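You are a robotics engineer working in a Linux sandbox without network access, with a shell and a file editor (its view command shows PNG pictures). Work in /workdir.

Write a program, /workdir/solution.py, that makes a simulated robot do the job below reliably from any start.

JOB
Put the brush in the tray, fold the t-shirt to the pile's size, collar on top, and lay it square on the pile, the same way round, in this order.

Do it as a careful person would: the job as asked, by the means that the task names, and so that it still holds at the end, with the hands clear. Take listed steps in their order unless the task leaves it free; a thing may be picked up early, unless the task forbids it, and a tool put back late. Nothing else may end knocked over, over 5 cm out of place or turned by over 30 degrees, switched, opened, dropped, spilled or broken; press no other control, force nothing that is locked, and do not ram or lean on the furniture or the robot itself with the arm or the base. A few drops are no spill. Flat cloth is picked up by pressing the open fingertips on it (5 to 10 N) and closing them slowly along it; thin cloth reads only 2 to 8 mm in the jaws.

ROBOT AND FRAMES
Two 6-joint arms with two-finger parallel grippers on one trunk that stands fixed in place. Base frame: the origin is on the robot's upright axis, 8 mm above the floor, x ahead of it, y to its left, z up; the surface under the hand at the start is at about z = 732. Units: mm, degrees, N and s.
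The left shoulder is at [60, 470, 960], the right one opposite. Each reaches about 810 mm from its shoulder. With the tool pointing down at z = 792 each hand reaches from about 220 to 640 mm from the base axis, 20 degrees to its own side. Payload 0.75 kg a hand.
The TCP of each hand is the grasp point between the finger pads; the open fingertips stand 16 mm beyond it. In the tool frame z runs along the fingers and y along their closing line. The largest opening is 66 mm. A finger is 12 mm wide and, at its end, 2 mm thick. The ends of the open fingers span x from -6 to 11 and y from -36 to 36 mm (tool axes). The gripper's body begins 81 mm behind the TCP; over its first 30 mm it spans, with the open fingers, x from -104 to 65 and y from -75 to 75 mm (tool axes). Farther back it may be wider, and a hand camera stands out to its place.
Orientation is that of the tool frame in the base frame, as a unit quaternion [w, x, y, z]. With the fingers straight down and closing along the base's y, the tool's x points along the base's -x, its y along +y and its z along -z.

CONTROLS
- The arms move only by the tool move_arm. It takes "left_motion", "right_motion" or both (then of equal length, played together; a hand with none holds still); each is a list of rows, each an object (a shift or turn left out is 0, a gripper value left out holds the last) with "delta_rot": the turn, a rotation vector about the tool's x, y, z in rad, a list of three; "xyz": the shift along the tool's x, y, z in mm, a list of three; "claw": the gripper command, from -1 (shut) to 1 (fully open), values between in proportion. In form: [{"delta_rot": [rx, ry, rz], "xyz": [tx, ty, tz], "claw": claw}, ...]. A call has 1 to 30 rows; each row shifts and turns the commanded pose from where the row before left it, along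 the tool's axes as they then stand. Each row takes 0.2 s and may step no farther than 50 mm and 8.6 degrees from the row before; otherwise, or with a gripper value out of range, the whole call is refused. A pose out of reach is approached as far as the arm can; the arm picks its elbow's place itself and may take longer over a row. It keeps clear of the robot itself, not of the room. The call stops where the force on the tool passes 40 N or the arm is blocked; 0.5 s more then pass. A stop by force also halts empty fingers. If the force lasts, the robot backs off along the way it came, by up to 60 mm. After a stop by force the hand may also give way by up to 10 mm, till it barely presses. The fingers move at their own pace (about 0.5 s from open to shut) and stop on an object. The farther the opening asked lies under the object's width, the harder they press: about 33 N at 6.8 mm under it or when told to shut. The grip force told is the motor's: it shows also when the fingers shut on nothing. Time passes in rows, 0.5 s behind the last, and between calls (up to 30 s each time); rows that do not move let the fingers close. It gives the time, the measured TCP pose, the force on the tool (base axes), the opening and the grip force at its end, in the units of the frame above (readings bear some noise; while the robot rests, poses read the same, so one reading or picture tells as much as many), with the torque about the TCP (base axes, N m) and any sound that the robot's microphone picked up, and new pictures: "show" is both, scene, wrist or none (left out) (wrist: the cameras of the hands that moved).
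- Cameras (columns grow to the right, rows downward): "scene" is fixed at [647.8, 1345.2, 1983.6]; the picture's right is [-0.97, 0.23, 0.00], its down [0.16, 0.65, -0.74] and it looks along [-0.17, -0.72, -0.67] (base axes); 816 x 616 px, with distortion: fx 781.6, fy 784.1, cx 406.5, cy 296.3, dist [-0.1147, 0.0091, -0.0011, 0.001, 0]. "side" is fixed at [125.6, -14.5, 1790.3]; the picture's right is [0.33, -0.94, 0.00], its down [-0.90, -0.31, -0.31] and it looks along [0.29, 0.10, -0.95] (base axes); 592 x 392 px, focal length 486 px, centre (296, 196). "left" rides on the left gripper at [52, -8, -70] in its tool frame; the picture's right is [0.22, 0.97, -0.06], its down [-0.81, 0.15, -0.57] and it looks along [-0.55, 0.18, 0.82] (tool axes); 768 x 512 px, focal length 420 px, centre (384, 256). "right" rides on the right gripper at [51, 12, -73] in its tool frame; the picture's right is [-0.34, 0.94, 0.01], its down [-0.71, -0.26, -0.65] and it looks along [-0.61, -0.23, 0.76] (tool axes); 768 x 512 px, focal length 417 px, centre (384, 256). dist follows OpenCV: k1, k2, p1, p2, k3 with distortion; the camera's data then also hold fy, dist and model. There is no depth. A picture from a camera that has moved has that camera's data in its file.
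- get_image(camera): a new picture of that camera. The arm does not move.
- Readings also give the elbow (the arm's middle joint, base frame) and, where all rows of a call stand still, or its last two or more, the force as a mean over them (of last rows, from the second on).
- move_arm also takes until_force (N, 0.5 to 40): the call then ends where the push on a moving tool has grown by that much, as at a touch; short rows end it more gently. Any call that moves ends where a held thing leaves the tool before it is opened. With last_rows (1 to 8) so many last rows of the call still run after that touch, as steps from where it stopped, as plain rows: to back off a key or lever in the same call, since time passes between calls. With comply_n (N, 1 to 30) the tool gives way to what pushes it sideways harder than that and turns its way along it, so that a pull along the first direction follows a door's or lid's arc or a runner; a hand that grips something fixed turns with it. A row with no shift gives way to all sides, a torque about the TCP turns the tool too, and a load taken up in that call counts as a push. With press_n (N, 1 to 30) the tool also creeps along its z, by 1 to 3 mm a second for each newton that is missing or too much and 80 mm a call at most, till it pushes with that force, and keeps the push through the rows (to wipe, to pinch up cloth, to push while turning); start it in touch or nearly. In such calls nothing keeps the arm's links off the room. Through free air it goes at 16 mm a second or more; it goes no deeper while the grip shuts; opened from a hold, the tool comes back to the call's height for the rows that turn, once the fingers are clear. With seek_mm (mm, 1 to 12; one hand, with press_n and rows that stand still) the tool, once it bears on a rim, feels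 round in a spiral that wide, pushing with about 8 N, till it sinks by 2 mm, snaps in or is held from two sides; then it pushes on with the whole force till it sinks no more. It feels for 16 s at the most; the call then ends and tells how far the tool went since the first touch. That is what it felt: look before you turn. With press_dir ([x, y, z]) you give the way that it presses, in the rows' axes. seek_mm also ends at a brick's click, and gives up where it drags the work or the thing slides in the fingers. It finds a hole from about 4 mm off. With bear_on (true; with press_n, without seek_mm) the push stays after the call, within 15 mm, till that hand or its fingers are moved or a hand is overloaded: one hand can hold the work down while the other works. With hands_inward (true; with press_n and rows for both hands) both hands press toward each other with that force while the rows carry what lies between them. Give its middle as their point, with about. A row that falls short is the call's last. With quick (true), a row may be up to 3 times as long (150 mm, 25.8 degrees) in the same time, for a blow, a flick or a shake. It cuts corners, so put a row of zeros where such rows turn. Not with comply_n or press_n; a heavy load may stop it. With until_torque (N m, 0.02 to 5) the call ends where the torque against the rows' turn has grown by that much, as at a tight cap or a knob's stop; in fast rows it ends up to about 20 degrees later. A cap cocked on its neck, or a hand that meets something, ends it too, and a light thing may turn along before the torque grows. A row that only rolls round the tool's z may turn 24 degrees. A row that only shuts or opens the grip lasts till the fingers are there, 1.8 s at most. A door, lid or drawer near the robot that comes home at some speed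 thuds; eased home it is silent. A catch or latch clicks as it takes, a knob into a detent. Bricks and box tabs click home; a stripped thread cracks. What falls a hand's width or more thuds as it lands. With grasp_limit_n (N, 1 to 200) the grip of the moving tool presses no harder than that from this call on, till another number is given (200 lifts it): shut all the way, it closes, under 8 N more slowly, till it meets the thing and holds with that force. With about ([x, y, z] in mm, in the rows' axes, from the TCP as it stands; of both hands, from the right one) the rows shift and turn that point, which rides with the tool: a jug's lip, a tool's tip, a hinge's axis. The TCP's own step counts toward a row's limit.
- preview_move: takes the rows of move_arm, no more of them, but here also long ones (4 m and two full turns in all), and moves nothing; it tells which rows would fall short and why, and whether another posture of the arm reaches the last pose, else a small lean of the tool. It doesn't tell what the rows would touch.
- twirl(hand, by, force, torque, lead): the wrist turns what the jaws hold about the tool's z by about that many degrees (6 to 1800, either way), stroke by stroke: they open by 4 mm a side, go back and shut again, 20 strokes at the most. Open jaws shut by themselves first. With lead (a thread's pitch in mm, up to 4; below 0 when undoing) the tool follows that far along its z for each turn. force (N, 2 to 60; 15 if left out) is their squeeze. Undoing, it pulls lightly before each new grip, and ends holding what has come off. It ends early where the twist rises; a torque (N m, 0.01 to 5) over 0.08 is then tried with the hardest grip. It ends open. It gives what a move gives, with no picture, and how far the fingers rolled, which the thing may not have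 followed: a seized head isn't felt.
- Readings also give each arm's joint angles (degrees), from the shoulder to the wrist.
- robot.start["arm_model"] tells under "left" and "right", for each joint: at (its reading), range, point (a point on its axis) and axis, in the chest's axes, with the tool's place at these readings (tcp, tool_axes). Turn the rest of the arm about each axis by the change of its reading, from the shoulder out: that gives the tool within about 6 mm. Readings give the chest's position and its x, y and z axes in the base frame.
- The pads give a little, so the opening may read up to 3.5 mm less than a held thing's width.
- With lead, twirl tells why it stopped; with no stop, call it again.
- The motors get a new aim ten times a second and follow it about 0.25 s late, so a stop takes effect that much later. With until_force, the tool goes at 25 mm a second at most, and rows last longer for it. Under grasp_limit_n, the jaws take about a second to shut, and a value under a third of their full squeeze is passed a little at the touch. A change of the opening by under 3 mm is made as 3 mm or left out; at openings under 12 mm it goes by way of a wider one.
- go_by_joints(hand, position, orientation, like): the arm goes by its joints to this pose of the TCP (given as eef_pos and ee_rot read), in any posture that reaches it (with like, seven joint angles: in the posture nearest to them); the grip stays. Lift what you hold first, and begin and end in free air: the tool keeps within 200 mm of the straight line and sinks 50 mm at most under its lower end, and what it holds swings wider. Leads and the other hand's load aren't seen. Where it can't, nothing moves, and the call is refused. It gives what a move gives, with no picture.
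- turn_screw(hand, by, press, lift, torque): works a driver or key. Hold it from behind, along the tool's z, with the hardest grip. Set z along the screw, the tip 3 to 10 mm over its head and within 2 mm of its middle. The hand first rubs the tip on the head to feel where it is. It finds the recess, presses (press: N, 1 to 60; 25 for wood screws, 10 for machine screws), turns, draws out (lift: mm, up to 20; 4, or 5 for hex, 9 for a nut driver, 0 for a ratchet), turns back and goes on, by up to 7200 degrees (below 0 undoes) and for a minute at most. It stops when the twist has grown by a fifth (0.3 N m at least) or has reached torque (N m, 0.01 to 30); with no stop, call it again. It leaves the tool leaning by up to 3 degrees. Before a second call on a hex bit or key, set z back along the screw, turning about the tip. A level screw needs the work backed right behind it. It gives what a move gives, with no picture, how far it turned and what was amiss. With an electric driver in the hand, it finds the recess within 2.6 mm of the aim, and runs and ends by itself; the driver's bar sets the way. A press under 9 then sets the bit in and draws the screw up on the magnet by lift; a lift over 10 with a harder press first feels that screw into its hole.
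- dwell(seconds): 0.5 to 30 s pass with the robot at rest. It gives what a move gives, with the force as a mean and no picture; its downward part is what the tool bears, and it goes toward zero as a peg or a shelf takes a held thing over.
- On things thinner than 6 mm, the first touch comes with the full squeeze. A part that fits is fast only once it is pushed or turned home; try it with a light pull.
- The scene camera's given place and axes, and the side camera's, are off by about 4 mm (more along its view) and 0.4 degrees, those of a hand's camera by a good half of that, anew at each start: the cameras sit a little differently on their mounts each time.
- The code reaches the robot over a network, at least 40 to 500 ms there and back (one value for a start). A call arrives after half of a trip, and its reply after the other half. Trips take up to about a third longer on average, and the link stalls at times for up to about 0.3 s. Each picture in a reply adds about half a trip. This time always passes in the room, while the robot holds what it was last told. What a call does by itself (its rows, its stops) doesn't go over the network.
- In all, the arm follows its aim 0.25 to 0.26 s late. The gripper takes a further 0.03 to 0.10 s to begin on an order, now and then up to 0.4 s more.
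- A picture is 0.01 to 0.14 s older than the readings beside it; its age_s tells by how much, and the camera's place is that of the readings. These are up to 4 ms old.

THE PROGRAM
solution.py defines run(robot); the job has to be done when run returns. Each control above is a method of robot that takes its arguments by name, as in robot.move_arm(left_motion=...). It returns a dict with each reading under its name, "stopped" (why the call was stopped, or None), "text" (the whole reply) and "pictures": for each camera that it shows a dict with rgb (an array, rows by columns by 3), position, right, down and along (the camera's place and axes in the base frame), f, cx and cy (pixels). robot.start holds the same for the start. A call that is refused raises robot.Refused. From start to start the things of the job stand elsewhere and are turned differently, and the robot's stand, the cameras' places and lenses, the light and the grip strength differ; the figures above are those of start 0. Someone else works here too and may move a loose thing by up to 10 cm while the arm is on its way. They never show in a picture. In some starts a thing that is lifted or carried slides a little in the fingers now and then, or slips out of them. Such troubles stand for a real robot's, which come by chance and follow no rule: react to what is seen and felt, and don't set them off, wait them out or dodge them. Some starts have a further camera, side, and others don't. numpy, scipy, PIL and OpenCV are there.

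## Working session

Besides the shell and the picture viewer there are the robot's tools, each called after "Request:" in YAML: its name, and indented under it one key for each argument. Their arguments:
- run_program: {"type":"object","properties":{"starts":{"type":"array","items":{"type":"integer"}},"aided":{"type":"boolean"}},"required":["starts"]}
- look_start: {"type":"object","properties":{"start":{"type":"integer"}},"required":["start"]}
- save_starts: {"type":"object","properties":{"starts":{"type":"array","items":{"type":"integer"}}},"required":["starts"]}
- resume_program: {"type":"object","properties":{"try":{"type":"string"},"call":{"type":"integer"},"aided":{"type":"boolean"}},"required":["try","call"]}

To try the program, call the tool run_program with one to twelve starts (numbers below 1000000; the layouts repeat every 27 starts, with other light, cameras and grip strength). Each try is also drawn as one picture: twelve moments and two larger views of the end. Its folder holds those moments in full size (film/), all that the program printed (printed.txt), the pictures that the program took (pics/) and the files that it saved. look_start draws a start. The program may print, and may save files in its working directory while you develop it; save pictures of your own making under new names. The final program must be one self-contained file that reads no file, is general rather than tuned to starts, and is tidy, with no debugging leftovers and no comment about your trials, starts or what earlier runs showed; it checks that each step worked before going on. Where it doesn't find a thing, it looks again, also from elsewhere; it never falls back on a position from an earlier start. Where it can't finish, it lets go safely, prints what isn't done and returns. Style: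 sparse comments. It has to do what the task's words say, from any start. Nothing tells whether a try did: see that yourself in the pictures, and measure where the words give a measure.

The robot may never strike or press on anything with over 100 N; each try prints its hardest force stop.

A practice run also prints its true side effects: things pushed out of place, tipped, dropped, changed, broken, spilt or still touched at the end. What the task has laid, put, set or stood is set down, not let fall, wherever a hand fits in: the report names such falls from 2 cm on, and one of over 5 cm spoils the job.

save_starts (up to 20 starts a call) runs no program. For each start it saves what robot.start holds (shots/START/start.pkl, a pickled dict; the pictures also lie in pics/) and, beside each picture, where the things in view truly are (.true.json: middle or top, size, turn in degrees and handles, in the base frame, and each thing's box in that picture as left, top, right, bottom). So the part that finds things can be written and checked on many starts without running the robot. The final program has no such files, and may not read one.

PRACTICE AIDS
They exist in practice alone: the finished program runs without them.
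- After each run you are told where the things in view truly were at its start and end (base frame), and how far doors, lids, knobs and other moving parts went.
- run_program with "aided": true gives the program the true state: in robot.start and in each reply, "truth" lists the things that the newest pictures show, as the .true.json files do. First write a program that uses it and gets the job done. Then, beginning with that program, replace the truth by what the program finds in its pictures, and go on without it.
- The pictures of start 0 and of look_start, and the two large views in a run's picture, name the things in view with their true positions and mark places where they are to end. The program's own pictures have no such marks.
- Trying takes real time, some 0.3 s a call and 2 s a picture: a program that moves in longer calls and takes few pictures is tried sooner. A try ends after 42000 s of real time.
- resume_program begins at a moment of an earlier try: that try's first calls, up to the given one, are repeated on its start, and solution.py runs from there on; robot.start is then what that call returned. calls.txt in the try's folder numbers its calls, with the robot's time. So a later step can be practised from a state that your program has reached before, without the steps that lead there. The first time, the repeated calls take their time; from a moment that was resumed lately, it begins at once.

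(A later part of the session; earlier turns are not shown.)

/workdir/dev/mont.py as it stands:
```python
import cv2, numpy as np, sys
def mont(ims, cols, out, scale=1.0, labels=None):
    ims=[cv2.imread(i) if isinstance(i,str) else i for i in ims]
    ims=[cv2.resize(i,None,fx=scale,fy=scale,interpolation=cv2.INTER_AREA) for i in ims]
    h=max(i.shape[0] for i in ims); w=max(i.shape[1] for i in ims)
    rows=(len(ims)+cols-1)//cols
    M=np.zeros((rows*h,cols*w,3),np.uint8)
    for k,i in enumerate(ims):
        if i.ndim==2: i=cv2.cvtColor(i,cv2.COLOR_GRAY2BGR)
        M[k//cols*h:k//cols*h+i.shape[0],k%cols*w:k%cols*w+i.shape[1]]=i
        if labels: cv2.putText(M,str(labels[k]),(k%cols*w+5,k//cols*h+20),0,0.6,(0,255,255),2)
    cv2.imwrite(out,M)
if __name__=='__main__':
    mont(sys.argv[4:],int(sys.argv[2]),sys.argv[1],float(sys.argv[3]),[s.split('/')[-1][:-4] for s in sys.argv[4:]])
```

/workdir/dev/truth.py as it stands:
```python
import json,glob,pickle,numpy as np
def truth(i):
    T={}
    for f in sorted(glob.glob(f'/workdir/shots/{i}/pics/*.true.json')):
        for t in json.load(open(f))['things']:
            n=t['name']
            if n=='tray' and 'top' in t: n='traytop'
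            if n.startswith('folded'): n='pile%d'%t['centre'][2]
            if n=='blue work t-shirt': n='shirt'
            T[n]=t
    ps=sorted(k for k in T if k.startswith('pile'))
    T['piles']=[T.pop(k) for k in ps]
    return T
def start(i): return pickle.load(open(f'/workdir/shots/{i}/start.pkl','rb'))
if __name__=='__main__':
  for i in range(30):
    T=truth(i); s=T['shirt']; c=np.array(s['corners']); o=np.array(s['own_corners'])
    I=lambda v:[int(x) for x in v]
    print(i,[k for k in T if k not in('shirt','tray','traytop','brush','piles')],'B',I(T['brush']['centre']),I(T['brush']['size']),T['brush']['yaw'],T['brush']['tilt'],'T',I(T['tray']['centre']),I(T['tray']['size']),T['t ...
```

View /tmp/a.png

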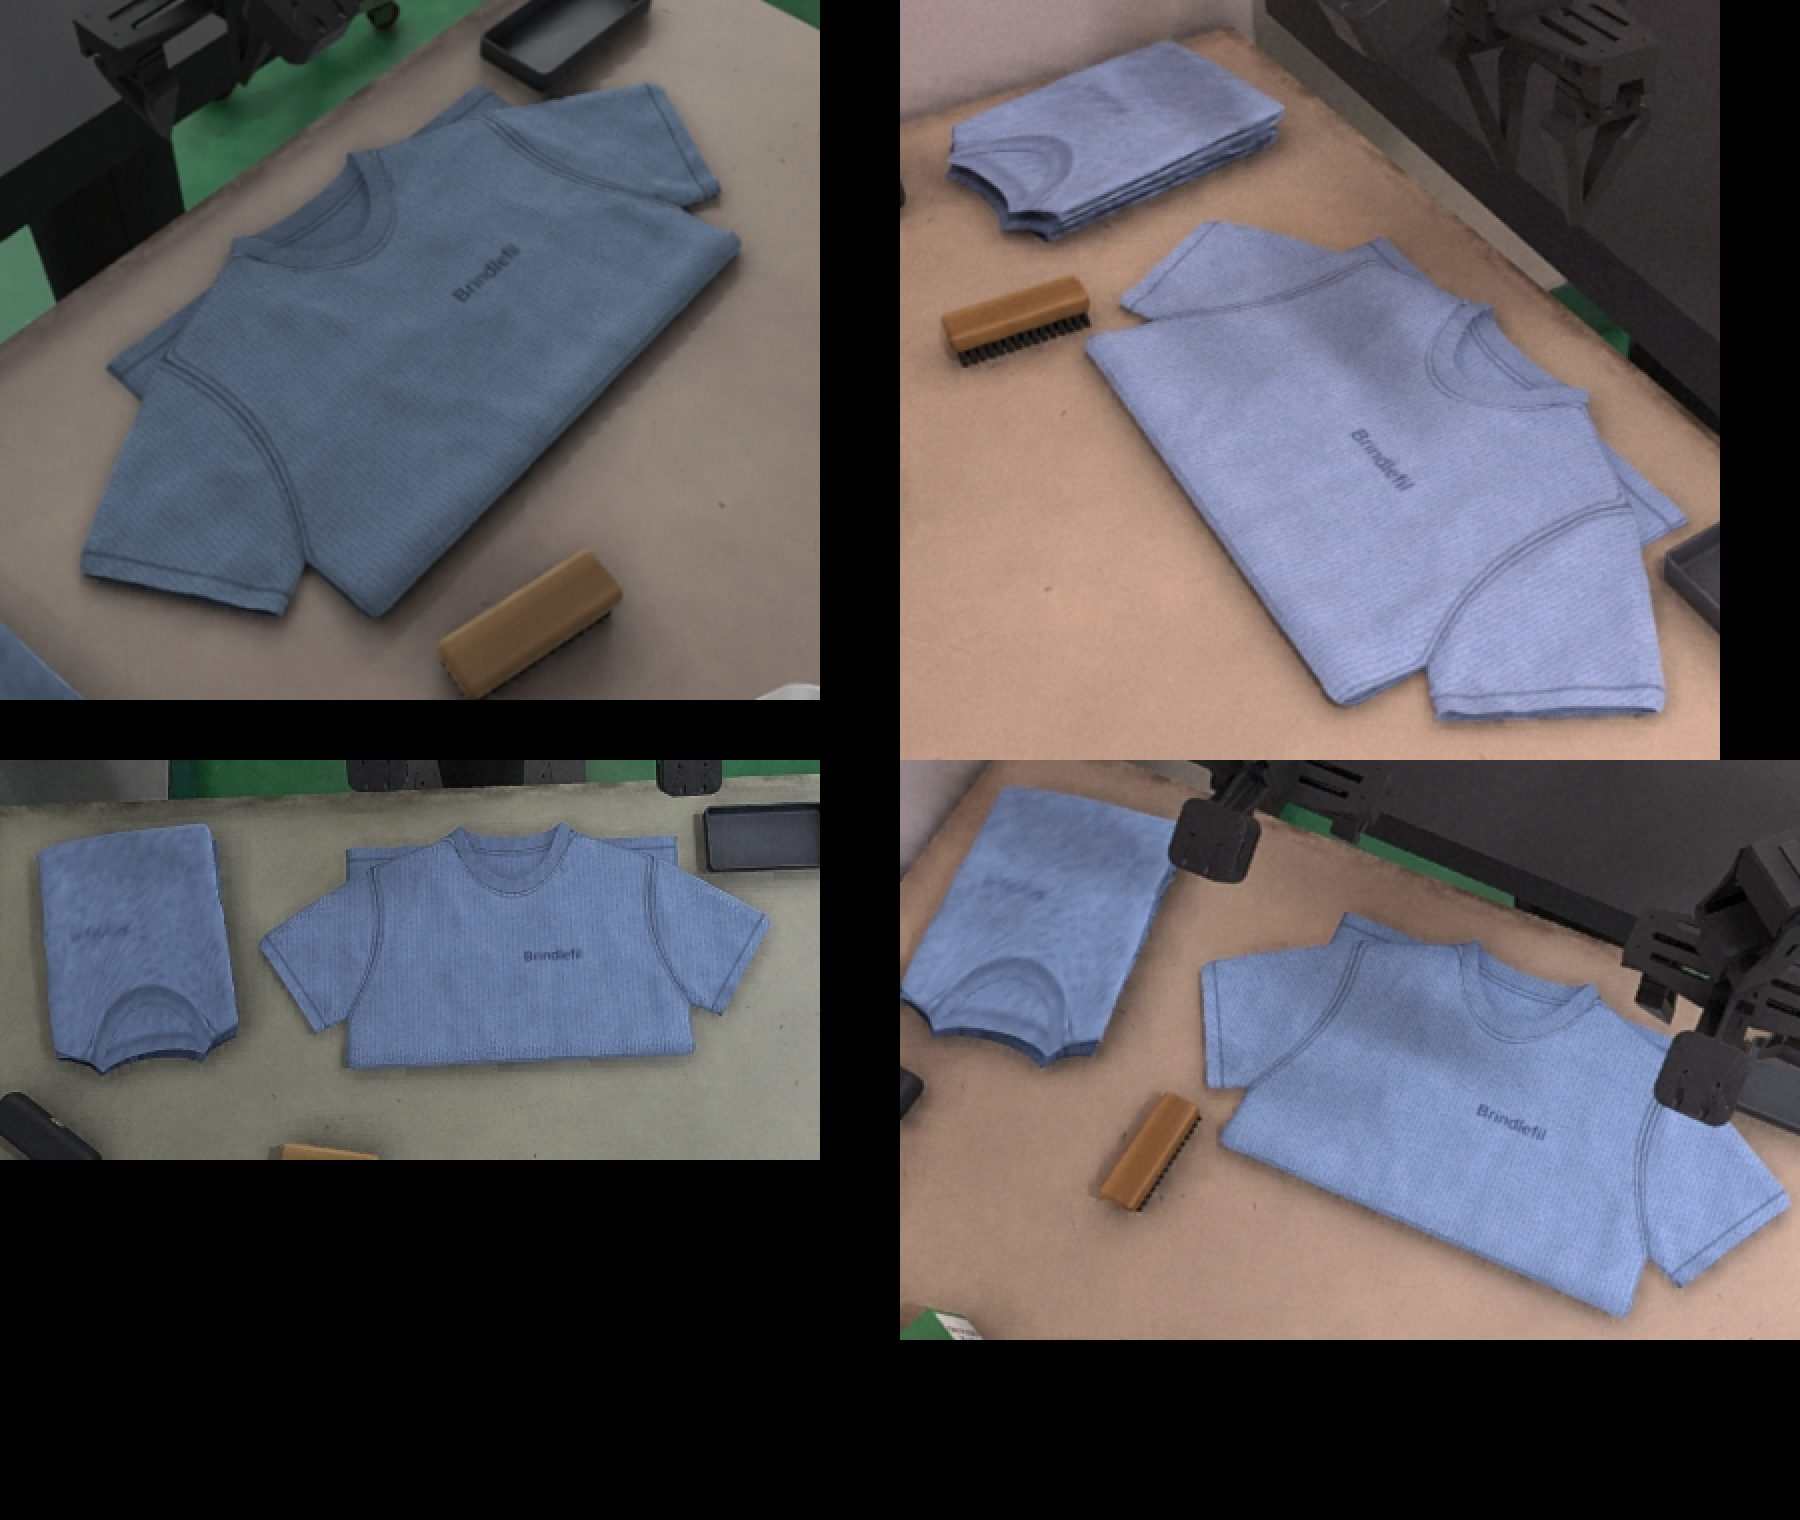

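```bash
cd /workdir; sed -i "s/,I(T\['piles'\]\[-1\]\['size'\]))/,[I(p['size']) for p in T['piles'][-1:]])/; s/range(30)/range(4,30)/" dev/truth.py; python3 dev/truth.py | tr -d ','
```

```text
4 [] B [686 -326 764] [40 118 34] -107.0 0 T [243 352 759] [162 91 23] -90.0 S [377 22 752] L281 W429 span639 [229 22 756] 764.0 P [] []
5 [] B [729 -316 762] [45 133 39] -52.0 0 T [338 302 754] [160 82 23] -96.0 S [437 -40 747] L280 W428 span638 [290 -25 751] 759.0 P [([416 -527 753] -99.0) ([405 -515 774] -96.0)] [[234 303 21]]
6 [] B [674 -221 759] [45 134 39] -179.0 0 T [250 367 752] [183 83 26] -85.0 S [412 50 744] L280 W428 span638 [264 37 748] 755.0 P [([453 -438 750] -96.0) ([441 -424 771] -93.0)] [[234 303 21]]
7 ['glasses case'] B [705 -316 751] [44 131 38] 10.0 0 T [330 232 744] [177 79 24] -94.0 S [438 -108 736] L279 W428 span637 [290 -96 740] 748.0 P [([396 -585 742] -101.0) ([386 -569 764] -99.0)] [[234 303 21]]
8 [] B [696 -171 751] [43 126 37] 95.0 0 T [264 175 744] [177 88 23] -83.0 S [436 -136 737] L281 W428 span637 [289 -154 741] 749.0 P [] []
9 ['glasses case' 'ear plug carton' 'spray bottle'] B [624 -437 747] [39 116 34] -13.0 0 T [315 177 743] [164 88 25] -96.0 S [411 -166 735] L279 W428 span638 [264 -149 739] 747.0 P [([331 -669 741] -100.0) ([320 -656 762] -97.0)] [[234 303 21]]
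10 ['spray bottle'] B [669 -159 761] [45 134 39] 153.0 0 T [251 372 755] [176 79 26] -89.0 S [393 46 746] L281 W428 span638 [244 42 750] 758.0 P [] []
11 [] B [697 -192 760] [41 120 35] -67.0 0 T [344 384 755] [177 84 25] -89.0 S [483 56 747] L280 W428 span638 [334 54 751] 759.0 P [([477 -421 775] -97.0)] [[234 303 21]]
12 [] B [660 -376 755] [41 122 35] 53.0 0 T [310 334 749] [171 91 23] -90.0 S [445 4 742] L281 W429 span638 [296 4 746] 753.0 P [([410 -492 769] -88.0)] [[234 303 21]]
13 [] B [674 -130 760] [41 120 35] -14.0 0 T [330 355 755] [175 82 26] -90.0 S [461 24 747] L281 W428 span638 [312 25 751] 759.0 P [] []
14 [] B [626 -254 753] [41 121 35] -118.0 0 T [327 370 747] [164 91 23] -90.0 S [459 39 740] L281 W428 span638 [311 40 744] 752.0 P [([421 -469 746] -93.0) ([409 -459 768] -90.0)] [[234 303 21]]
15 [] B [713 -207 759] [39 116 34] -12.0 0 T [340 367 754] [160 85 24] -91.0 S [467 34 747] L280 W429 span638 [318 38 751] 758.0 P [] []
16 [] B [652 -115 757] [43 128 37] -12.0 0 T [239 362 750] [169 85 23] -88.0 S [383 36 743] L280 W428 span638 [235 32 747] 755.0 P [([391 -457 749] -82.0) ([375 -456 770] -80.0)] [[234 303 21]]
17 [] B [678 -126 762] [42 123 36] -148.0 0 T [306 395 756] [158 85 25] -88.0 S [451 69 748] L280 W429 span638 [303 64 752] 760.0 P [] []
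18 [] B [672 -334 758] [45 133 39] 13.0 0 T [317 324 750] [159 86 24] -93.0 S [435 -12 743] L280 W428 span637 [287 -5 747] 755.0 P [([420 -488 771] -92.0)] [[234 303 21]]
19 ['glasses case' 'ear plug carton'] B [651 -328 751] [45 132 38] 153.0 0 T [293 303 743] [161 86 23] -95.0 S [398 -38 736] L281 W428 span638 [250 -25 740] 748.0 P [([341 -533 742] -91.0) ([325 -529 764] -89.0)] [[234 303 21]]
20 [] B [665 -244 765] [43 127 37] -173.0 0 T [329 367 759] [172 89 24] -92.0 S [449 32 751] L280 W428 span638 [301 38 755] 763.0 P [([397 -440 757] -94.0) ([385 -430 778] -92.0)] [[234 303 21]]
21 [] B [694 -241 765] [45 132 38] -2.0 0 T [273 360 758] [178 89 24] -88.0 S [421 37 750] L280 W428 span638 [272 30 754] 762.0 P [([443 -445 777] -92.0)] [[234 303 21]]
22 [] B [643 -445 756] [44 129 37] 168.0 0 T [373 319 750] [167 80 25] -96.0 S [469 -24 742] L279 W428 span638 [322 -7 746] 753.0 P [([392 -477 769] -97.0)] [[234 303 21]]
23 [] B [681 -227 753] [43 128 37] 46.0 0 T [234 288 746] [174 81 23] -87.0 S [385 -35 739] L281 W428 span637 [236 -43 743] 751.0 P [([422 -550 745] -92.0) ([410 -537 766] -89.0)] [[234 303 21]]
24 [] B [715 -362 752] [45 132 38] 1.0 0 T [367 202 744] [178 79 24] -90.0 S [502 -128 737] L280 W429 span638 [353 -128 741] 749.0 P [([515 -644 743] -94.0) ([503 -631 764] -92.0)] [[234 303 21]]
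25 [] B [710 -298 765] [40 118 34] 170.0 0 T [298 382 759] [159 80 23] -87.0 S [451 60 752] L280 W428 span638 [303 52 756] 764.0 P [] []
26 [] B [738 -209 756] [42 125 36] -26.0 0 T [270 355 750] [158 89 24] -88.0 S [414 29 742] L281 W429 span638 [265 24 746] 754.0 P [([401 -445 769] -82.0)] [[234 303 21]]
27 [] B [715 -241 752] [45 134 39] -118.0 0 T [277 380 743] [180 82 22] -86.0 S [431 59 737] L281 W427 span638 [283 49 741] 748.0 P [([435 -427 743] -91.0) ([423 -415 764] -88.0)] [[234 303 21]]
28 ['spray bottle'] B [708 -141 763] [45 134 39] 135.0 0 T [243 384 755] [169 89 23] -89.0 S [383 56 748] L280 W428 span638 [235 54 752] 759.0 P [([372 -416 754] -88.0) ([355 -410 775] -85.0)] [[234 303 21]]
29 [] B [691 -198 765] [40 118 34] 50.0 0 T [317 397 760] [170 83 24] -87.0 S [466 74 752] L280 W428 span638 [318 67 756] 764.0 P [] []
```

```bash
cd /workdir; cat > solution.py <<'E'
import numpy as np, time, os, sys
from scipy.spatial.transform import Rotation as Rot
def pose(r,h):
    q=r[h+'_ee_rot']; return np.array(r[h+'_eef_pos']), Rot.from_quat([q[1],q[2],q[3],q[0]]).as_matrix()
def run(robot):
    print(os.getcwd(), os.listdir('.'), os.path.exists('/workdir/dev'), [a for a in dir(robot) if not a.startswith('_')])
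    r=robot.start
    def show(tag,r):
        p,R=pose(r,'right'); print(tag,r['t'],p,R[:,2].round(3),r['right_ft_force'],r['stopped'],round(time.time()-t0,1))
    t0=time.time()
    show('start',r)
    for i in range(3):
        r=robot.move_arm(right_motion=[{'xyz':[0,0,0]}]); show('zero',r)
    print(r['text']); print(r.keys())
    for i in range(3):
        r=robot.move_arm(right_motion=[{'xyz':[-20,0,20]}]*5); show('out',r)
        r=robot.move_arm(right_motion=[{'xyz':[0,0,0]}]); show('zero',r)
        r=robot.move_arm(right_motion=[{'xyz':[20,0,-20]}]*5); show('back',r)
    for i in range(6):
        r=robot.move_arm(right_motion=[{'xyz':[-2,0,0]}]); show('small',r)
    for i in range(6):
        r=robot.move_arm(right_motion=[{'xyz':[0,0,-2]}]); show('smallup',r)
    r=robot.move_arm(right_motion=[{'xyz':[-5,0,25]}]*10); show('down',r)
    r=robot.move_arm(right_motion=[{'xyz':[0,0,4]}]*20,until_force=6,show='both'); show('touch',r)
    print(r['text']); print(r.keys(), r['pictures'].keys())
    for i in range(2):
        r=robot.move_arm(right_motion=[{'xyz':[0,0,0]}]*2); show('zero',r)
    print(r['text'])
    r=robot.move_arm(right_motion=[{'xyz':[0,0,-10]}]*5); show('up50',r)
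    r=robot.preview_move(right_motion=[{'xyz':[-400,0,0]}]); print(r)
    r=robot.get_image(camera='side'); print({k:v for k,v in r.items() if k!='pictures'}, time.time()-t0)
E
```

```text
(no output)
```

Request:
run_program:
  starts: [0]
  aided: true

```text
start 0: the program ran to its end; ended at 38 s after 31 calls; force stops 0; side effects: none; picture: runs/003_start0/film.png
truly, at the start (base frame, mm): brush middle [715.0, -241.0, 752.0], turned -118.0 degrees; tray top [277.0, 380.0, 736.0], turned -86.0 degrees; blue work t-shirt middle [431.0, 59.0, 737.0], its own corners (two of the hem, then the upper outer ends) [[301.0, -164.0, 734.0], [274.0, 263.0, 735.0], [377.0, 375.0, 735.0], [417.0, -262.0, 735.0]], the middle of its top edge [283.0, 49.0, 741.0], 59% lying open; tray middle [277.0, 380.0, 743.0], turned -86.0 degrees; folded blue work t-shirt middle [423.0, -415.0, 764.0], turned -88.0 degrees; folded blue work t-shirt middle [435.0, -427.0, 743.0], turned -91.0 degrees
truly, at the end (base frame, mm): brush middle [715.0, -241.0, 752.0], turned -118.0 degrees; tray top [277.0, 380.0, 736.0], turned -86.0 degrees; blue work t-shirt middle [431.0, 59.0, 737.0], its own corners (two of the hem, then the upper outer ends) [[302.0, -164.0, 734.0], [274.0, 263.0, 734.0], [377.0, 375.0, 735.0], [417.0, -262.0, 734.0]], the middle of its top edge [283.0, 49.0, 741.0], 59% lying open; tray middle [277.0, 380.0, 743.0], turned -86.0 degrees; folded blue work t-shirt middle [423.0, -415.0, 764.0], turned -88.0 degrees; folded blue work t-shirt middle [435.0, -427.0, 743.0], turned -91.0 degrees; spray bottle middle [807.0, -59.0, 867.0], turned -161.0 degrees
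nd 0.0 degrees; no clear posture reaches the last pose from here)', 'truth': [{'name': 'brush', 'centre': [715.0, -241.0, 752.0], 'size': [45.0, 134.0, 39.0], 'yaw': -118.0, 'tilt': 0, 'foot_top_z': [732.0, 771.0]}, {'name': 'tray', 'top': [277.0, 380.0, 736.0], 'size': [170.0, 73.0], 'yaw': -86.0}, {'name': 'blue work t-shirt', 'centre': [431.0, 59.0, 737.0], 'corners': [[554.0, 281.0, 743.0], [274.0, 263.0, 734.0], [302.0, -164.0, 734.0], [581.0, -146.0, 742.0]], 'top_z': 749.0, 'own_corners': [[302.0, -164.0, 734.0], [274.0, 263.0, 734.0], [377.0, 375.0, 735.0], [417.0, -262.0, 734.0]], 'lies_open': 0.59, 'neck': [283.0, 49.0, 741.0]}, {'name': 'tray', 'centre': [277.0, 380.0, 743.0], 'size': [180.0, 82.0, 22.0], 'yaw': -86.0, 'tilt': 0, 'foot_top_z': [732.0, 754.0]}, {'name': 'folded blue work t-shirt', 'centre': [423.0, -415.0, 764.0], 'size': [234.0, 303.0, 21.0], 'yaw': -88.0, 'tilt': 0, 'foot_top_z': [753.0, 775.0]}, {'name': 'folded blue work t-shirt', 'centre': [435.0, -427.0, 743.0], 'size': [234.0, 303.0, 21.0], 'yaw': -91.0, 'tilt': 0, 'foot_top_z': [730.0, 755.0]}, {'name': 'spray bottle', 'centre': [807.0, -59.0, 867.0], 'size': [111.0, 58.0, 270.0], 'yaw': -161.0, 'tilt': 0, 'foot_top_z': [732.0, 1002.0]}], 'pictures': {}}
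{'stopped': None, 'text': 'taken', 'taken': '', 'truth': [{'name': 'brush', 'centre': [715.0, -241.0, 752.0], 'size': [45.0, 134.0, 39.0], 'yaw': -118.0, 'tilt': 0, 'foot_top_z': [732.0, 771.0]}, {'name': 'tray', 'top': [277.0, 380.0, 736.0], 'size': [170.0, 73.0], 'yaw': -86.0}, {'name': 'blue work t-shirt', 'centre': [431.0, 59.0, 737.0], 'corners': [[554.0, 281.0, 743.0], [274.0, 263.0, 734.0], [302.0, -164.0, 734.0], [581.0, -146.0, 742.0]], 'top_z': 749.0, 'own_corners': [[302.0, -164.0, 734.0], [274.0, 263.0, 734.0], [377.0, 375.0, 735.0], [417.0, -262.0, 734.0]], 'lies_open': 0.59, 'neck': [283.0, 49.0, 741.0]}, {'name': 'tray', 'centre': [277.0, 380.0, 743.0], 'size': [180.0, 82.0, 22.0], 'yaw': -86.0, 'tilt': 0, 'foot_top_z': [732.0, 754.0]}, {'name': 'folded blue work t-shirt', 'centre': [423.0, -415.0, 764.0], 'size': [234.0, 303.0, 21.0], 'yaw': -88.0, 'tilt': 0, 'foot_top_z': [753.0, 775.0]}, {'name': 'folded blue work t-shirt', 'centre': [435.0, -427.0, 743.0], 'size': [234.0, 303.0, 21.0], 'yaw': -91.0, 'tilt': 0, 'foot_top_z': [730.0, 755.0]}, {'name': 'spray bottle', 'centre': [807.0, -59.0, 867.0], 'size': [111.0, 58.0, 270.0], 'yaw': -161.0, 'tilt': 0, 'foot_top_z': [732.0, 1002.0]}]} 76.74179887771606
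```

```bash
cd /workdir; ls -R runs/003_start0 | head -50; cut -c1-420 runs/003_start0/printed.txt; head -5 runs/003_start0/calls.txt
```

```text
runs/003_start0:
calls.txt
film
film.png
pics
printed.txt
solution.py

runs/003_start0/film:
00_0s.png
01_5s.png
02_5s.png
03_12s.png
04_17s.png
05_17s.png
06_23s.png
07_23s.png
08_30s.png
09_33s.png
10_33s.png
11_38s.png

runs/003_start0/pics:
000_left.json
000_left.png
000_right.json
000_right.png
000_scene.json
000_scene.png
000_side.json
000_side.png
031_right.json
031_right.png
031_scene.json
031_scene.png
036_side.json
036_side.png
/workdir/runs/003_start0 ['.link', 'solution.py', 'printed.txt', 'pics'] True ['Refused', 'start']
start 0.0 [ 330.  -124.8 1018.3] [-0.016 -0.02  -1.   ] [-1.0, 0.2, -0.5] None 0.0
zero 0.9 [ 329.5 -125.5 1018.4] [-0.018 -0.022 -1.   ] [-3.5, -4.1, -2.5] None 0.5
zero 1.8 [ 329.5 -125.5 1018.4] [-0.018 -0.022 -1.   ] [-3.2, -4.5, -1.9] None 1.0
zero 2.8 [ 329.5 -125.5 1018.4] [-0.018 -0.022 -1.   ] [-3.3, -4.4, -1.5] None 1.5
t: 2.8
left_eef_pos: [373.1, 261.6, 978.3]
left_ee_rot: [-0.009, 0.001, 1.0, 0.005]
left_ft_force: [-1.3, 0.2, -0.4]
left_mean force: [-0.65, 0.16, -0.57]
left_moment: [0.02, -0.13, 0.02]
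left_width: 65.9
left_finger_force: 0.2
left_joint angles: [33.6, 5.8, 0.0, 98.5, 0.1, 76.9, 33.4]
left_elbow: [135.2, 420.0, 1251.9]
right_eef_pos: [329.5, -125.5, 1018.4]
right_ee_rot: [-0.009, -0.002, 1.0, -0.011]
right_ft_force: [-3.3, -4.4, -1.5]
right_mean force: [-3.25, -4.46, -2.41]
right_moment: [0.06, -0.07, 0.03]
right_width: 65.9
right_finger_force: 0.1
right_joint angles: [52.0, 16.8, 0.0, 75.6, 0.1, 89.4, 51.7]
right_elbow: [147.9, -357.0, 1230.0]
right joints allow a turn about the tool's z of: [120.0, -220.0]
chest position: [-0.0, 0.1, 960.1]
chest axes: [[1.0, 0.0, 0.0], [0.0, 1.0, 0.0], [0.0, 0.0, 1.0]]
dict_keys(['stopped', 'text', 't', 'left_eef_pos', 'left_ee_rot', 'left_ft_force', 'left_mean force', 'left_moment', 'left_width', 'left_finger_force', 'left_joint angles', 'left_elbow', 'right_eef_pos', 'right_ee_rot', 'right_ft_force', 'right_mean force', 'right_moment', 'right_width', 'right_finger_force', 'right_joint angles', 'right_elbow', "right joints allow a turn about the tool's z of", 'chest position', 'ch
out 4.5 [ 426.4 -126.4  917.7] [-0.026 -0.022 -0.999] [-10.1, -8.3, -1.6] None 2.4
zero 5.5 [ 426.9 -126.   917.3] [-0.024 -0.022 -0.999] [-10.6, -8.1, -1.6] None 2.9
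back 7.3 [ 334.5 -122.9 1013. ] [-0.022 -0.026 -0.999] [8.1, 9.3, 2.1] None 4.2
out 9.0 [ 424.7 -125.3  918.4] [-0.026 -0.024 -0.999] [-9.7, -8.2, -1.1] None 5.1
zero 9.9 [ 425.3 -124.8  917.7] [-0.024 -0.022 -0.999] [-10.2, -8.2, -1.8] None 5.5
back 11.7 [ 334.6 -123.7 1012.5] [-0.02  -0.026 -0.999] [8.0, 10.0, 1.6] None 6.4
out 13.4 [ 425.5 -126.9  917.5] [-0.026 -0.024 -0.999] [-10.2, -8.8, -1.5] None 7.6
zero 14.4 [ 426.  -126.5  917.6] [-0.024 -0.022 -0.999] [-9.5, -8.1, -1.8] None 8.1
back 16.1 [ 334.5 -124.5 1013.4] [-0.02  -0.028 -0.999] [8.8, 7.8, 1.8] None 9.0
small 17.0 [ 333.6 -125.4 1013.9] [-0.022 -0.028 -0.999] [6.1, 7.8, 1.1] None 9.5
small 17.9 [ 333.1 -125.9 1013.7] [-0.024 -0.032 -0.999] [-0.6, -0.4, -2.1] None 10.3
small 18.9 [ 333.7 -125.2 1014.9] [-0.022 -0.028 -0.999] [-4.6, -4.5, -4.8] None 10.8
small 19.8 [ 334.5 -124.3 1016.9] [-0.018 -0.022 -1.   ] [-6.2, -7.1, -3.9] None 11.3
small 20.7 [ 336.4 -124.7 1019.2] [-0.016 -0.02  -1.   ] [-6.8, -8.4, -3.3] None 11.7
small 21.6 [ 338.  -124.9 1018.5] [-0.016 -0.02  -1.   ] [-7.9, -8.1, -4.3] None 12.2
smallup 22.6 [ 338.8 -125.  1020.7] [-0.016 -0.02  -1.   ] [-7.8, -7.8, -4.0] None 12.7
smallup 23.5 [ 338.9 -125.  1021.9] [-0.016 -0.02  -1.   ] [-7.2, -8.5, -3.8] None 13.5
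smallup 24.5 [ 338.9 -124.7 1024.2] [-0.016 -0.02  -1.   ] [-7.4, -7.7, -4.7] None 13.9
smallup 25.5 [ 339.1 -125.  1026.4] [-0.016 -0.02  -1.   ] [-8.7, -8.6, -4.1] None 14.5
smallup 26.4 [ 339.1 -124.8 1028.8] [-0.016 -0.02  -1.   ] [-8.3, -7.9, -3.8] None 15.0
smallup 27.4 [ 338.8 -125.2 1029. ] [-0.018 -0.02  -1.   ] [-7.4, -7.3, -4.0] None 15.5
down 30.1 [ 386.8 -124.1  783.7] [-0.014 -0.014 -1.   ] [-3.3, -2.9, 2.1] None 17.0
touch 33.0 [ 388.8 -122.6  751.8] [-0.006 -0.006 -1.   ] [-1.0, -1.5, 1.9] stopped in row 11 (right hand): the force on the tool changed by as much as was asked; the commanded pose now lies on the row's line, as far along as the tool got 32.0
t: 33.0
left_eef_pos: [373.1, 261.6, 978.3]
left_ee_rot: [-0.01, 0.001, 1.0, 0.005]
left_ft_force: [-1.6, 0.0, -0.1]
left_moment: [-0.03, -0.14, 0.01]
left_width: 65.9
left_finger_force: 0.1
left_joint angles: [33.6, 5.8, 0.0, 98.5, 0.1, 76.9, 33.4]
left_elbow: [135.2, 420.0, 1251.9]
right_eef_pos: [388.8, -122.6, 751.8]
right_ee_rot: [-0.003, -0.003, 1.0, -0.003]
right_ft_force: [-1.0, -1.5, 1.9]
right_moment: [0.1, -0.08, 0.02]
right_width: 65.9
right_finger_force: 0.0
right_joint angles: [46.6, 42.7, 0.0, 86.3, 0.0, 51.6, 46.2]
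right_elbow: [230.1, -291.1, 1139.9]
right joints allow a turn about the tool's z of: [130.0, -220.0]
chest position: [-0.0, 0.1, 960.1]
chest axes: [[1.0, 0.0, 0.0], [0.0, 1.0, 0.0], [0.0, 0.0, 1.0]]
stopped in row 11 (right hand): the force on the tool changed by as much as was asked; the commanded pose now lies on the row's line, as far along as the tool got
dict_keys(['stopped', 'text', 't', 'left_eef_pos', 'left_ee_rot', 'left_ft_force', 'left_moment', 'left_width', 'left_finger_force', 'left_joint angles', 'left_elbow', 'right_eef_pos', 'right_ee_rot', 'right_ft_force', 'right_moment', 'right_width', 'right_finger_force', 'right_joint angles', 'right_elbow', "right joints allow a turn about the tool's z of", 'chest position', 'chest axes', 'stopped in row 11 (right ha
zero 34.5 [ 388.8 -122.6  751.8] [-0.006 -0.006 -1.   ] [0.7, -1.0, 2.2] None 50.4
zero 35.7 [ 388.8 -122.6  751.8] [-0.006 -0.006 -1.   ] [-0.8, -1.0, 1.2] None 63.8
t: 35.7
left_eef_pos: [373.1, 261.6, 978.3]
left_ee_rot: [-0.01, 0.001, 1.0, 0.005]
left_ft_force: [-0.2, -0.4, -1.0]
left_mean force: [-0.47, 0.29, -0.62]
left_moment: [-0.06, -0.11, 0.01]
left_width: 65.9
left_finger_force: 0.1
left_joint angles: [33.6, 5.8, 0.0, 98.5, 0.1, 76.9, 33.4]
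left_elbow: [135.2, 420.0, 1251.9]
right_eef_pos: [388.8, -122.6, 751.8]
right_ee_rot: [-0.003, -0.003, 1.0, -0.003]
right_ft_force: [-0.8, -1.0, 1.2]
right_mean force: [-0.48, -0.48, 1.15]
right_moment: [0.09, -0.09, 0.02]
right_width: 65.9
right_finger_force: 0.2
right_joint angles: [46.6, 42.7, 0.0, 86.3, 0.0, 51.6, 46.2]
right_elbow: [230.1, -291.1, 1139.9]
right joints allow a turn about the tool's z of: [130.0, -220.0]
chest position: [-0.0, 0.1, 960.1]
chest axes: [[1.0, 0.0, 0.0], [0.0, 1.0, 0.0], [0.0, 0.0, 1.0]]
up50 37.4 [ 385.1 -126.7  790.9] [-0.022 -0.024 -0.999] [-0.3, -0.4, -6.2] None 75.9
{'stopped': None, 'text': 'right hand would fall short: row 1 (row 1: joint 2 at its end (1 is at the shoulder); short by 239.0 mm and 0.0 degrees; no clear posture reaches the last pose from here)', 'right hand would fall short': 'row 1 (row 1: joint 2 at its end (1 is at the shoulder); short by 239.0 mm and 0.0 degrees; no clear posture reaches the last pose from here)', 'truth': [{'name': 'brush', 'centre': [715.0
{'stopped': None, 'text': 'taken', 'taken': '', 'truth': [{'name': 'brush', 'centre': [715.0, -241.0, 752.0], 'size': [45.0, 134.0, 39.0], 'yaw': -118.0, 'tilt': 0, 'foot_top_z': [732.0, 771.0]}, {'name': 'tray', 'top': [277.0, 380.0, 736.0], 'size': [170.0, 73.0], 'yaw': -86.0}, {'name': 'blue work t-shirt', 'centre': [431.0, 59.0, 737.0], 'corners': [[554.0, 281.0, 743.0], [274.0, 263.0, 734.0], [302.0, -164.0, 734
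1 0.9 s move_arm
2 1.8 s move_arm
3 2.8 s move_arm
4 4.5 s move_arm
5 5.5 s move_arm
```

```bash
cd /workdir; cat > dev/lib.py <<'E'
import numpy as np, time, os, sys, cv2, pickle
from scipy.spatial.transform import Rotation as Rot
UP=np.array([0,0,1.])
HANDS=('left','right')
def unit(v):
    v=np.asarray(v,float); return v/np.linalg.norm(v)
def P(xy,z): return np.array([xy[0],xy[1],z],float)
def pose(r,h):
    q=r[h+'_ee_rot']; return np.array(r[h+'_eef_pos']), Rot.from_quat([q[1],q[2],q[3],q[0]]).as_matrix()
def down(yaw=0,pitch=0,roll=0):
    """yaw: heading of the camera side; pitch>0 leans fingertips toward the heading; roll>0 leans them toward tool y"""
    return Rot.from_euler('z',yaw,degrees=True).as_matrix()@np.diag([-1.,1,-1])@Rot.from_euler('YX',[-pitch,-roll],degrees=True).as_matrix()
SH={'left':np.array([60,470,960.]),'right':np.array([60,-470,960.])}
def reach(h,p,R): return np.linalg.norm(p-200*R[:,2]-SH[h])
def lean(h,pts,yaw,lim=585):
    best=None
    for a in sorted(range(-55,56),key=abs):
        R=down(yaw,a); m=max(reach(h,p,R) for p in pts)
        if m<lim: return R
        if best is None or m<best[0]: best=(m,R)
    print('UNREACHABLE',h,best[0]); return best[1]
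def slerp(A,B,s): return A@Rot.from_rotvec(s*Rot.from_matrix(A.T@B).as_rotvec()).as_matrix()
def startno(): return int(os.getcwd().split('start')[-1].split('_')[0])
class Bot:
    def __init__(s,robot):
        s.robot=robot; s.r=robot.start; s.cmd={h:pose(s.r,h) for h in HANDS}; s.t0=time.time(); s.n=0; s.T={}
        s.note(s.r)
    def note(s,r):
        for t in r.get('truth',[]):
            n=t['name']
            if n=='tray' and 'top' in t: continue
            if n=='blue work t-shirt': n='shirt'
            if n.startswith('folded'):
                n='pile'
                if n in s.T and s.T[n]['centre'][2]>t['centre'][2]+5: continue
            s.T[n]=t
    def log(s,tag,hs=HANDS):
        r=s.r
        print('%-8s t=%.1f/%d'%(tag,r['t'],time.time()-s.t0),*['%s %s e%s F%s w%.1f g%.0f'%(h[0],np.round(r[h+'_eef_pos']).astype(int),np.round(r[h+'_eef_pos']-s.cmd[h][0]).astype(int),np.round(r[h+'_ft_force']).astype(int),r[h+'_width'],r[h+'_finger_force']) for h in hs],r['text'].split('chest axes')[1].split('\n',1)[1:] or '',flush=True)
    def play(s,paths,**kw):
        n=max(len(p) for p in paths.values())
        for i in range(0,n,30):
            mot={}
            for h,path in paths.items():
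                path=path+[path[-1]]*(n-len(path)); rows=[]
                for p,R,c in path[i:i+30]:
                    p0,R0=s.cmd[h]
                    row={'xyz':(R0.T@(p-p0)).tolist(),'delta_rot':Rot.from_matrix(R0.T@R).as_rotvec().round(7).tolist()}
                    if c is not None: row['claw']=float(np.clip(c/33-1,-1,1))
                    rows.append(row); s.cmd[h]=(np.array(p,float),R)
                mot[h+'_motion']=rows
            s.r=s.robot.move_arm(**mot,**kw); s.note(s.r)
            if s.r['stopped']:
                print('STOP',s.r['stopped'])
                for h in paths: s.cmd[h]=pose(s.r,h)
                break
        return s.r
    def line(s,a,b,step=45,claw=None,n=None,rstep=8):
        n=n or max(1,int(np.ceil(max(np.linalg.norm(b[0]-a[0])/step,np.degrees(Rot.from_matrix(a[1].T@b[1]).magnitude())/rstep))))
        return [(a[0]+(b[0]-a[0])*k/n,slerp(a[1],b[1],k/n),claw) for k in range(1,n+1)]
    def go(s,goals,step=45,claw=None,**kw):
        paths={h:[] for h in goals}; cur=dict(s.cmd)
        goals={h:(g if isinstance(g,list) else [g]) for h,g in goals.items()}
        for k in range(len(next(iter(goals.values())))):
            n=max(len(s.line(cur[h],g[k],step)) for h,g in goals.items())
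            for h,g in goals.items():
                paths[h]+=s.line(cur[h],g[k],claw=claw,n=n); cur[h]=g[k]
        return s.play(paths,**kw)
    def snap(s,tag,cams=('scene','side')):
        for c in cams:
            r=s.robot.get_image(camera=c); s.note(r)
            pickle.dump((r['pictures'][c],dict(s.T)),open('snap_%02d_%s_%s.pkl'%(s.n,tag,c),'wb'))
        s.n+=1
    def frame(s):
        c=np.array(s.T['shirt']['corners'])[:,:2]; nk=np.array(s.T['shirt']['neck'][:2]); m=c.mean(0)
        es=[unit(c[i]-c[i-1]) for i in range(4)]; u=max(es,key=lambda e:e@(m-nk))
        return m,u,np.array([-u[1],u[0]])
E
cat > dev/view.py <<'E'
import sys,glob,pickle,cv2,numpy as np
sys.path.insert(0,'/workdir/dev')
from mont import mont
def proj(c,X):
    d=np.asarray(X,float)-c['position']; z=d@c['along']; x=d@c['right']/z; y=d@c['down']/z
    if c.get('dist') is not None:
        k1,k2,p1,p2,k3=c['dist']; r=x*x+y*y; g=1+k1*r+k2*r*r+k3*r**3
        x,y=x*g+2*p1*x*y+p2*(r+2*x*x),y*g+p1*(r+2*y*y)+2*p2*x*y
    return np.stack([c['f']*x+c['cx'],c.get('fy',c['f'])*y+c['cy']],-1)
def crop(f,S=400,R=400):
    c,T=pickle.load(open(f,'rb')); im=c['rgb'][:,:,::-1].copy()
    if f.endswith(('left.pkl','right.pkl')) or 'shirt' not in T: return cv2.resize(im,(S,S*2//3),interpolation=cv2.INTER_AREA)
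    m=np.array(T['shirt']['centre']); uv=proj(c,m); k=S/(2*R*c['f']/((m-c['position'])@c['along']))
    return cv2.warpAffine(im,np.array([[k,0,S/2-k*uv[0]],[0,k,S*.42-k*uv[1]]]),(S,int(S*.8)),flags=cv2.INTER_CUBIC)
if __name__=='__main__':
    cols,S,R=map(int,sys.argv[1:4]); fs=[f for g in sys.argv[4:] for f in sorted(glob.glob('/workdir/runs/'+g))]
    ims=[crop(f,S,R) for f in fs]
    ims=[np.clip(i*(200/np.percentile(i,97)),0,255).astype(np.uint8) for i in ims]
    mont(ims,cols,'/tmp/a.png',1.0,[f.split('/')[-2].split('start')[-1]+' '+f.split('snap_')[-1].rsplit('_',1)[0] for f in fs])
E
cat > dev/e1.py <<'E'
def run(robot):
    b=Bot(robot); m,u,v=b.frame(); zt=b.T['brush']['foot_top_z'][0]; yaw=np.degrees(np.arctan2(u[1],u[0]))
    var={3:'A',13:'B',14:'C',2:'D'}[startno()]
    if var=='A': G={'left':(m-125*u-117*v,yaw),'right':(m+125*u-117*v,yaw)}
    if var=='B': G={'left':(m-132*u-117*v,yaw-90),'right':(m+132*u-117*v,yaw+90)}
    if var=='C': G={'right':(m-117*v,yaw)}
    if var=='D': G={'right':(m+100*u,yaw+90)}
    Rs={h:lean(h,[P(p,zt+16),P(p,zt+240)],y) for h,(p,y) in G.items()}
    print(var,{h:R[:,2].round(2) for h,R in Rs.items()})
    at=lambda h,dz,d=0:(P(G[h][0]+d*v,zt+dz)-16*Rs[h][:,2],Rs[h])
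    b.go({h:[at(h,150),at(h,25)] for h in G}); b.log('above',G)
    b.snap('above',list(G))
    b.go({h:at(h,4) for h in G},step=10); b.log('near',G)
    b.play({h:[at(h,4)+(w,) for w in [66]*5+list(np.linspace(60,0,8))] for h in G},press_n=8); b.log('pinch',G)
    b.snap('pinch',list(G))
    b.go({h:at(h,100) for h in G},step=25); b.log('lift',G); b.snap('lift')
    H=230 if var!='D' else 330
    b.go({h:at(h,H) for h in G},step=25); b.log('lift',G); b.snap('lift2')
    if var!='D':
        b.go({h:[at(h,200,150),at(h,140,100),at(h,80,20),at(h,25,-20)] for h in G},step=30); b.log('lay',G)
        b.go({h:[at(h,25,-20),at(h,25,-20),at(h,200,-20)] for h in G},claw=50); b.snap('laid')
E
cat dev/lib.py dev/e1.py > solution.py
```

```text
(no output)
```

Request:
run_program:
  starts: [3,13,14,2]
  aided: true

```text
start 3: the program ran to its end; ended at 13 s after 17 calls; force stops 0; side effects: none; picture: runs/004_start3/film.png
truly, at the start (base frame, mm): brush middle [577.0, -223.0, 753.0], turned 88.0 degrees; tray top [246.0, 360.0, 741.0], turned -88.0 degrees; blue work t-shirt middle [393.0, 35.0, 741.0], its own corners (two of the hem, then the upper outer ends) [[258.0, -184.0, 738.0], [241.0, 244.0, 739.0], [346.0, 353.0, 739.0], [371.0, -285.0, 739.0]], the middle of its top edge [245.0, 30.0, 745.0], 59% lying open; tray middle [246.0, 360.0, 749.0], turned -88.0 degrees; folded blue work t-shirt middle [410.0, -462.0, 768.0], turned -78.0 degrees
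truly, at the end (base frame, mm): brush middle [577.0, -223.0, 753.0], turned 88.0 degrees; tray top [246.0, 360.0, 741.0], turned -88.0 degrees; blue work t-shirt middle [393.0, 35.0, 741.0], its own corners (two of the hem, then the upper outer ends) [[258.0, -184.0, 738.0], [241.0, 244.0, 739.0], [346.0, 353.0, 739.0], [371.0, -285.0, 739.0]], the middle of its top edge [245.0, 30.0, 745.0], 59% lying open; spray bottle middle [778.0, -82.0, 871.0], turned -119.0 degrees; ear plug carton middle [819.0, -285.0, 770.0], turned -21.0 degrees
A {'left': array([ 0.75,  0.03, -0.66]), 'right': array([ 0.37,  0.01, -0.93])}
above    t=2.8/1 l [258 -88 830] e[ 0 -1 58] F[-3 10  6] w66.0 g0 r [511 -73 822] e[-2  4 46] F[1 0 3] w66.0 g0 
near     t=3.7/3 l [258 -88 830] e[ 0 -1 79] F[-3 10  8] w66.0 g0 r [512 -72 814] e[-2  5 59] F[0 0 3] w66.0 g0 
pinch    t=7.0/5 l [259 -92 830] e[ 1 -5 79] F[-3 16 12] w0.0 g21 r [516 -73 790] e[ 3  4 35] F[ -9 -10   2] w0.0 g21 
lift     t=8.5/7 l [264 -84 896] e[ 6  3 50] F[ 0  0 -4] w0.0 g21 r [514 -75 871] e[ 1  2 20] F[ 1  1 -5] w0.0 g20 
lift     t=10.4/10 l [ 264  -88 1038] e[ 6 -1 62] F[0 5 0] w0.0 g21 r [ 516  -74 1017] e[ 3  3 36] F[-11 -11  -5] w0.0 g20 
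lay      t=11.4/12 l [ 262  -67 1029] e[  4  40 257] F[  3 -19   2] w0.0 g21 r [ 519  -67 1014] e[  5  30 238] F[-4 -4  0] w0.0 g21

start 13: the program ran to its end; ended at 17 s after 17 calls; force stops 0; side effects: none; picture: runs/004_start13/film.png
truly, at the start (base frame, mm): brush middle [674.0, -130.0, 760.0], turned -14.0 degrees; tray top [330.0, 355.0, 747.0], turned -90.0 degrees; blue work t-shirt middle [461.0, 24.0, 747.0], its own corners (two of the hem, then the upper outer ends) [[315.0, -189.0, 744.0], [319.0, 239.0, 745.0], [429.0, 343.0, 745.0], [424.0, -295.0, 745.0]], the middle of its top edge [312.0, 25.0, 751.0], 59% lying open; tray middle [330.0, 355.0, 755.0], turned -90.0 degrees
truly, at the end (base frame, mm): brush middle [678.0, -130.0, 760.0], turned -11.0 degrees; tray top [330.0, 355.0, 747.0], turned -90.0 degrees; blue work t-shirt middle [466.0, 26.0, 747.0], its own corners (two of the hem, then the upper outer ends) [[339.0, -188.0, 744.0], [316.0, 233.0, 744.0], [424.0, 339.0, 743.0], [454.0, -281.0, 743.0]], the middle of its top edge [315.0, 18.0, 751.0], 57% lying open; spray bottle middle [847.0, -160.0, 877.0], turned -156.0 degrees; tray middle [330.0, 355.0, 755.0], turned -90.0 degrees; ear plug carton middle [862.0, -326.0, 774.0], turned -83.0 degrees
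B {'left': array([-0.  , -0.42, -0.91]), 'right': array([ 0.01,  0.82, -0.57])}
above    t=3.8/2 l [330 -84 785] e[5 1 4] F[ 0 -1  2] w66.0 g0 r [ 584 -107  778] e[-4  0  1] F[-14  -5   5] w66.0 g0 
near     t=5.3/17 l [330 -84 765] e[5 2 4] F[-5 10  7] w66.0 g0 r [ 590 -103  765] e[ 1  4 10] F[-14  -6   9] w66.0 g0 
pinch    t=9.4/95 l [344 -88 764] e[20 -3  4] F[ 0  5 10] w33.0 g1 r [589 -88 764] e[ 0 19  9] F[ 0 -1  8] w33.7 g2 
lift     t=11.1/131 l [325 -82 824] e[  1   3 -33] F[ 0  0 -5] w32.6 g0 r [585 -90 829] e[ -3  17 -22] F[13  5 -5] w33.3 g0 
lift     t=13.2/134 l [328 -87 957] e[  3  -1 -29] F[ 0  1 -5] w32.6 g0 r [585 -92 954] e[ -4  15 -28] F[-1 -1 -6] w33.3 g0 
lay      t=15.0/136 l [323 -15 950] e[ -2  91 168] F[  7 -12  -1] w32.6 g0 r [588 -31 960] e[ -1  96 184] F[-7 -4  0] w33.3 g0

start 14: the program ran to its end; ended at 19 s after 15 calls; force stops 0; side effects: none; picture: runs/004_start14/film.png
truly, at the start (base frame, mm): brush middle [626.0, -254.0, 753.0], turned -118.0 degrees; tray top [327.0, 370.0, 740.0], turned -90.0 degrees; blue work t-shirt middle [459.0, 39.0, 740.0], its own corners (two of the hem, then the upper outer ends) [[314.0, -174.0, 738.0], [317.0, 254.0, 738.0], [427.0, 358.0, 739.0], [422.0, -280.0, 739.0]], the middle of its top edge [311.0, 40.0, 744.0], 59% lying open; tray middle [327.0, 370.0, 747.0], turned -90.0 degrees; folded blue work t-shirt middle [409.0, -459.0, 768.0], turned -90.0 degrees; folded blue work t-shirt middle [421.0, -469.0, 746.0], turned -93.0 degrees
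truly, at the end (base frame, mm): brush middle [626.0, -254.0, 753.0], turned -118.0 degrees; tray top [327.0, 370.0, 740.0], turned -90.0 degrees; blue work t-shirt middle [452.0, -24.0, 760.0], its own corners (two of the hem, then the upper outer ends) [[336.0, -62.0, 737.0], [313.0, 77.0, 738.0], [406.0, 210.0, 738.0], [460.0, -61.0, 737.0]], the middle of its top edge [370.0, -50.0, 750.0], 27% lying open; tray middle [327.0, 370.0, 747.0], turned -90.0 degrees; spray bottle middle [819.0, -153.0, 871.0], turned 52.0 degrees
C {'right': array([ 0.1 , -0.  , -0.99])}
above    t=2.0/1 r [454 -74 783] e[0 4 6] F[1 1 3] w66.0 g0 
near     t=3.3/7 r [453 -74 761] e[0 4 5] F[-2 -3  2] w66.0 g0 
pinch    t=12.5/173 r [457 -69 757] e[4 9 1] F[-1  0 10] w8.0 g9 
lift     t=14.1/198 r [449 -79 823] e[ -5  -1 -29] F[-1  0 -5] w7.2 g5 
lift     t=16.2/228 r [452 -78 953] e[ -2   0 -29] F[-2  0 -5] w7.2 g5 
lay      t=17.6/245 r [455 -39 960] e[  2  59 183] F[-4 -5 -1] w7.2 g5

start 2: the program ran to its end; ended at 8 s after 11 calls; force stops 0; side effects: none; picture: runs/004_start2/film.png
truly, at the start (base frame, mm): brush middle [691.0, -199.0, 765.0], turned 50.0 degrees; tray top [317.0, 397.0, 752.0], turned -87.0 degrees; blue work t-shirt middle [466.0, 74.0, 752.0], its own corners (two of the hem, then the upper outer ends) [[332.0, -147.0, 749.0], [313.0, 281.0, 750.0], [417.0, 391.0, 751.0], [446.0, -247.0, 751.0]], the middle of its top edge [318.0, 67.0, 756.0], 59% lying open; tray middle [317.0, 397.0, 760.0], turned -87.0 degrees; folded blue work t-shirt middle [454.0, -426.0, 780.0], turned -88.0 degrees; folded blue work t-shirt middle [467.0, -437.0, 758.0], turned -90.0 degrees
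truly, at the end (base frame, mm): brush middle [691.0, -199.0, 765.0], turned 50.0 degrees; tray top [317.0, 397.0, 752.0], turned -87.0 degrees; blue work t-shirt middle [466.0, 74.0, 752.0], its own corners (two of the hem, then the upper outer ends) [[332.0, -147.0, 749.0], [313.0, 281.0, 750.0], [417.0, 391.0, 751.0], [446.0, -247.0, 751.0]], the middle of its top edge [318.0, 67.0, 756.0], 59% lying open; tray middle [317.0, 397.0, 760.0], turned -87.0 degrees
UNREACHABLE right 654.452704315398
D {'right': array([-0.04,  0.82, -0.57])}
above    t=3.2/1 r [540  50 918] e[-23 -15 136] F[-7 -5  1] w66.0 g0 
near     t=4.5/3 r [537  48 881] e[-26 -17 119] F[17 14 -4] w66.0 g0 
pinch    t=6.0/4 r [541  56 899] e[-22  -8 137] F[-8 -8  5] w66.0 g0 
lift     t=6.9/6 r [541  56 899] e[-22  -8  41] F[-7 -6  5] w66.0 g0 
lift     t=7.8/8 r [541  56 902] e[ -22   -9 -185] F[-3 -3  3] w66.0 g0
```

```bash
cd /workdir; python3 dev/view.py 5 380 420 '004_start14/snap*.pkl' '004_start3/snap*lift_s*.pkl' '004_start13/snap*pinch*.pkl' '004_start13/snap*lift_s*.pkl'
```

```text
(no output)
```

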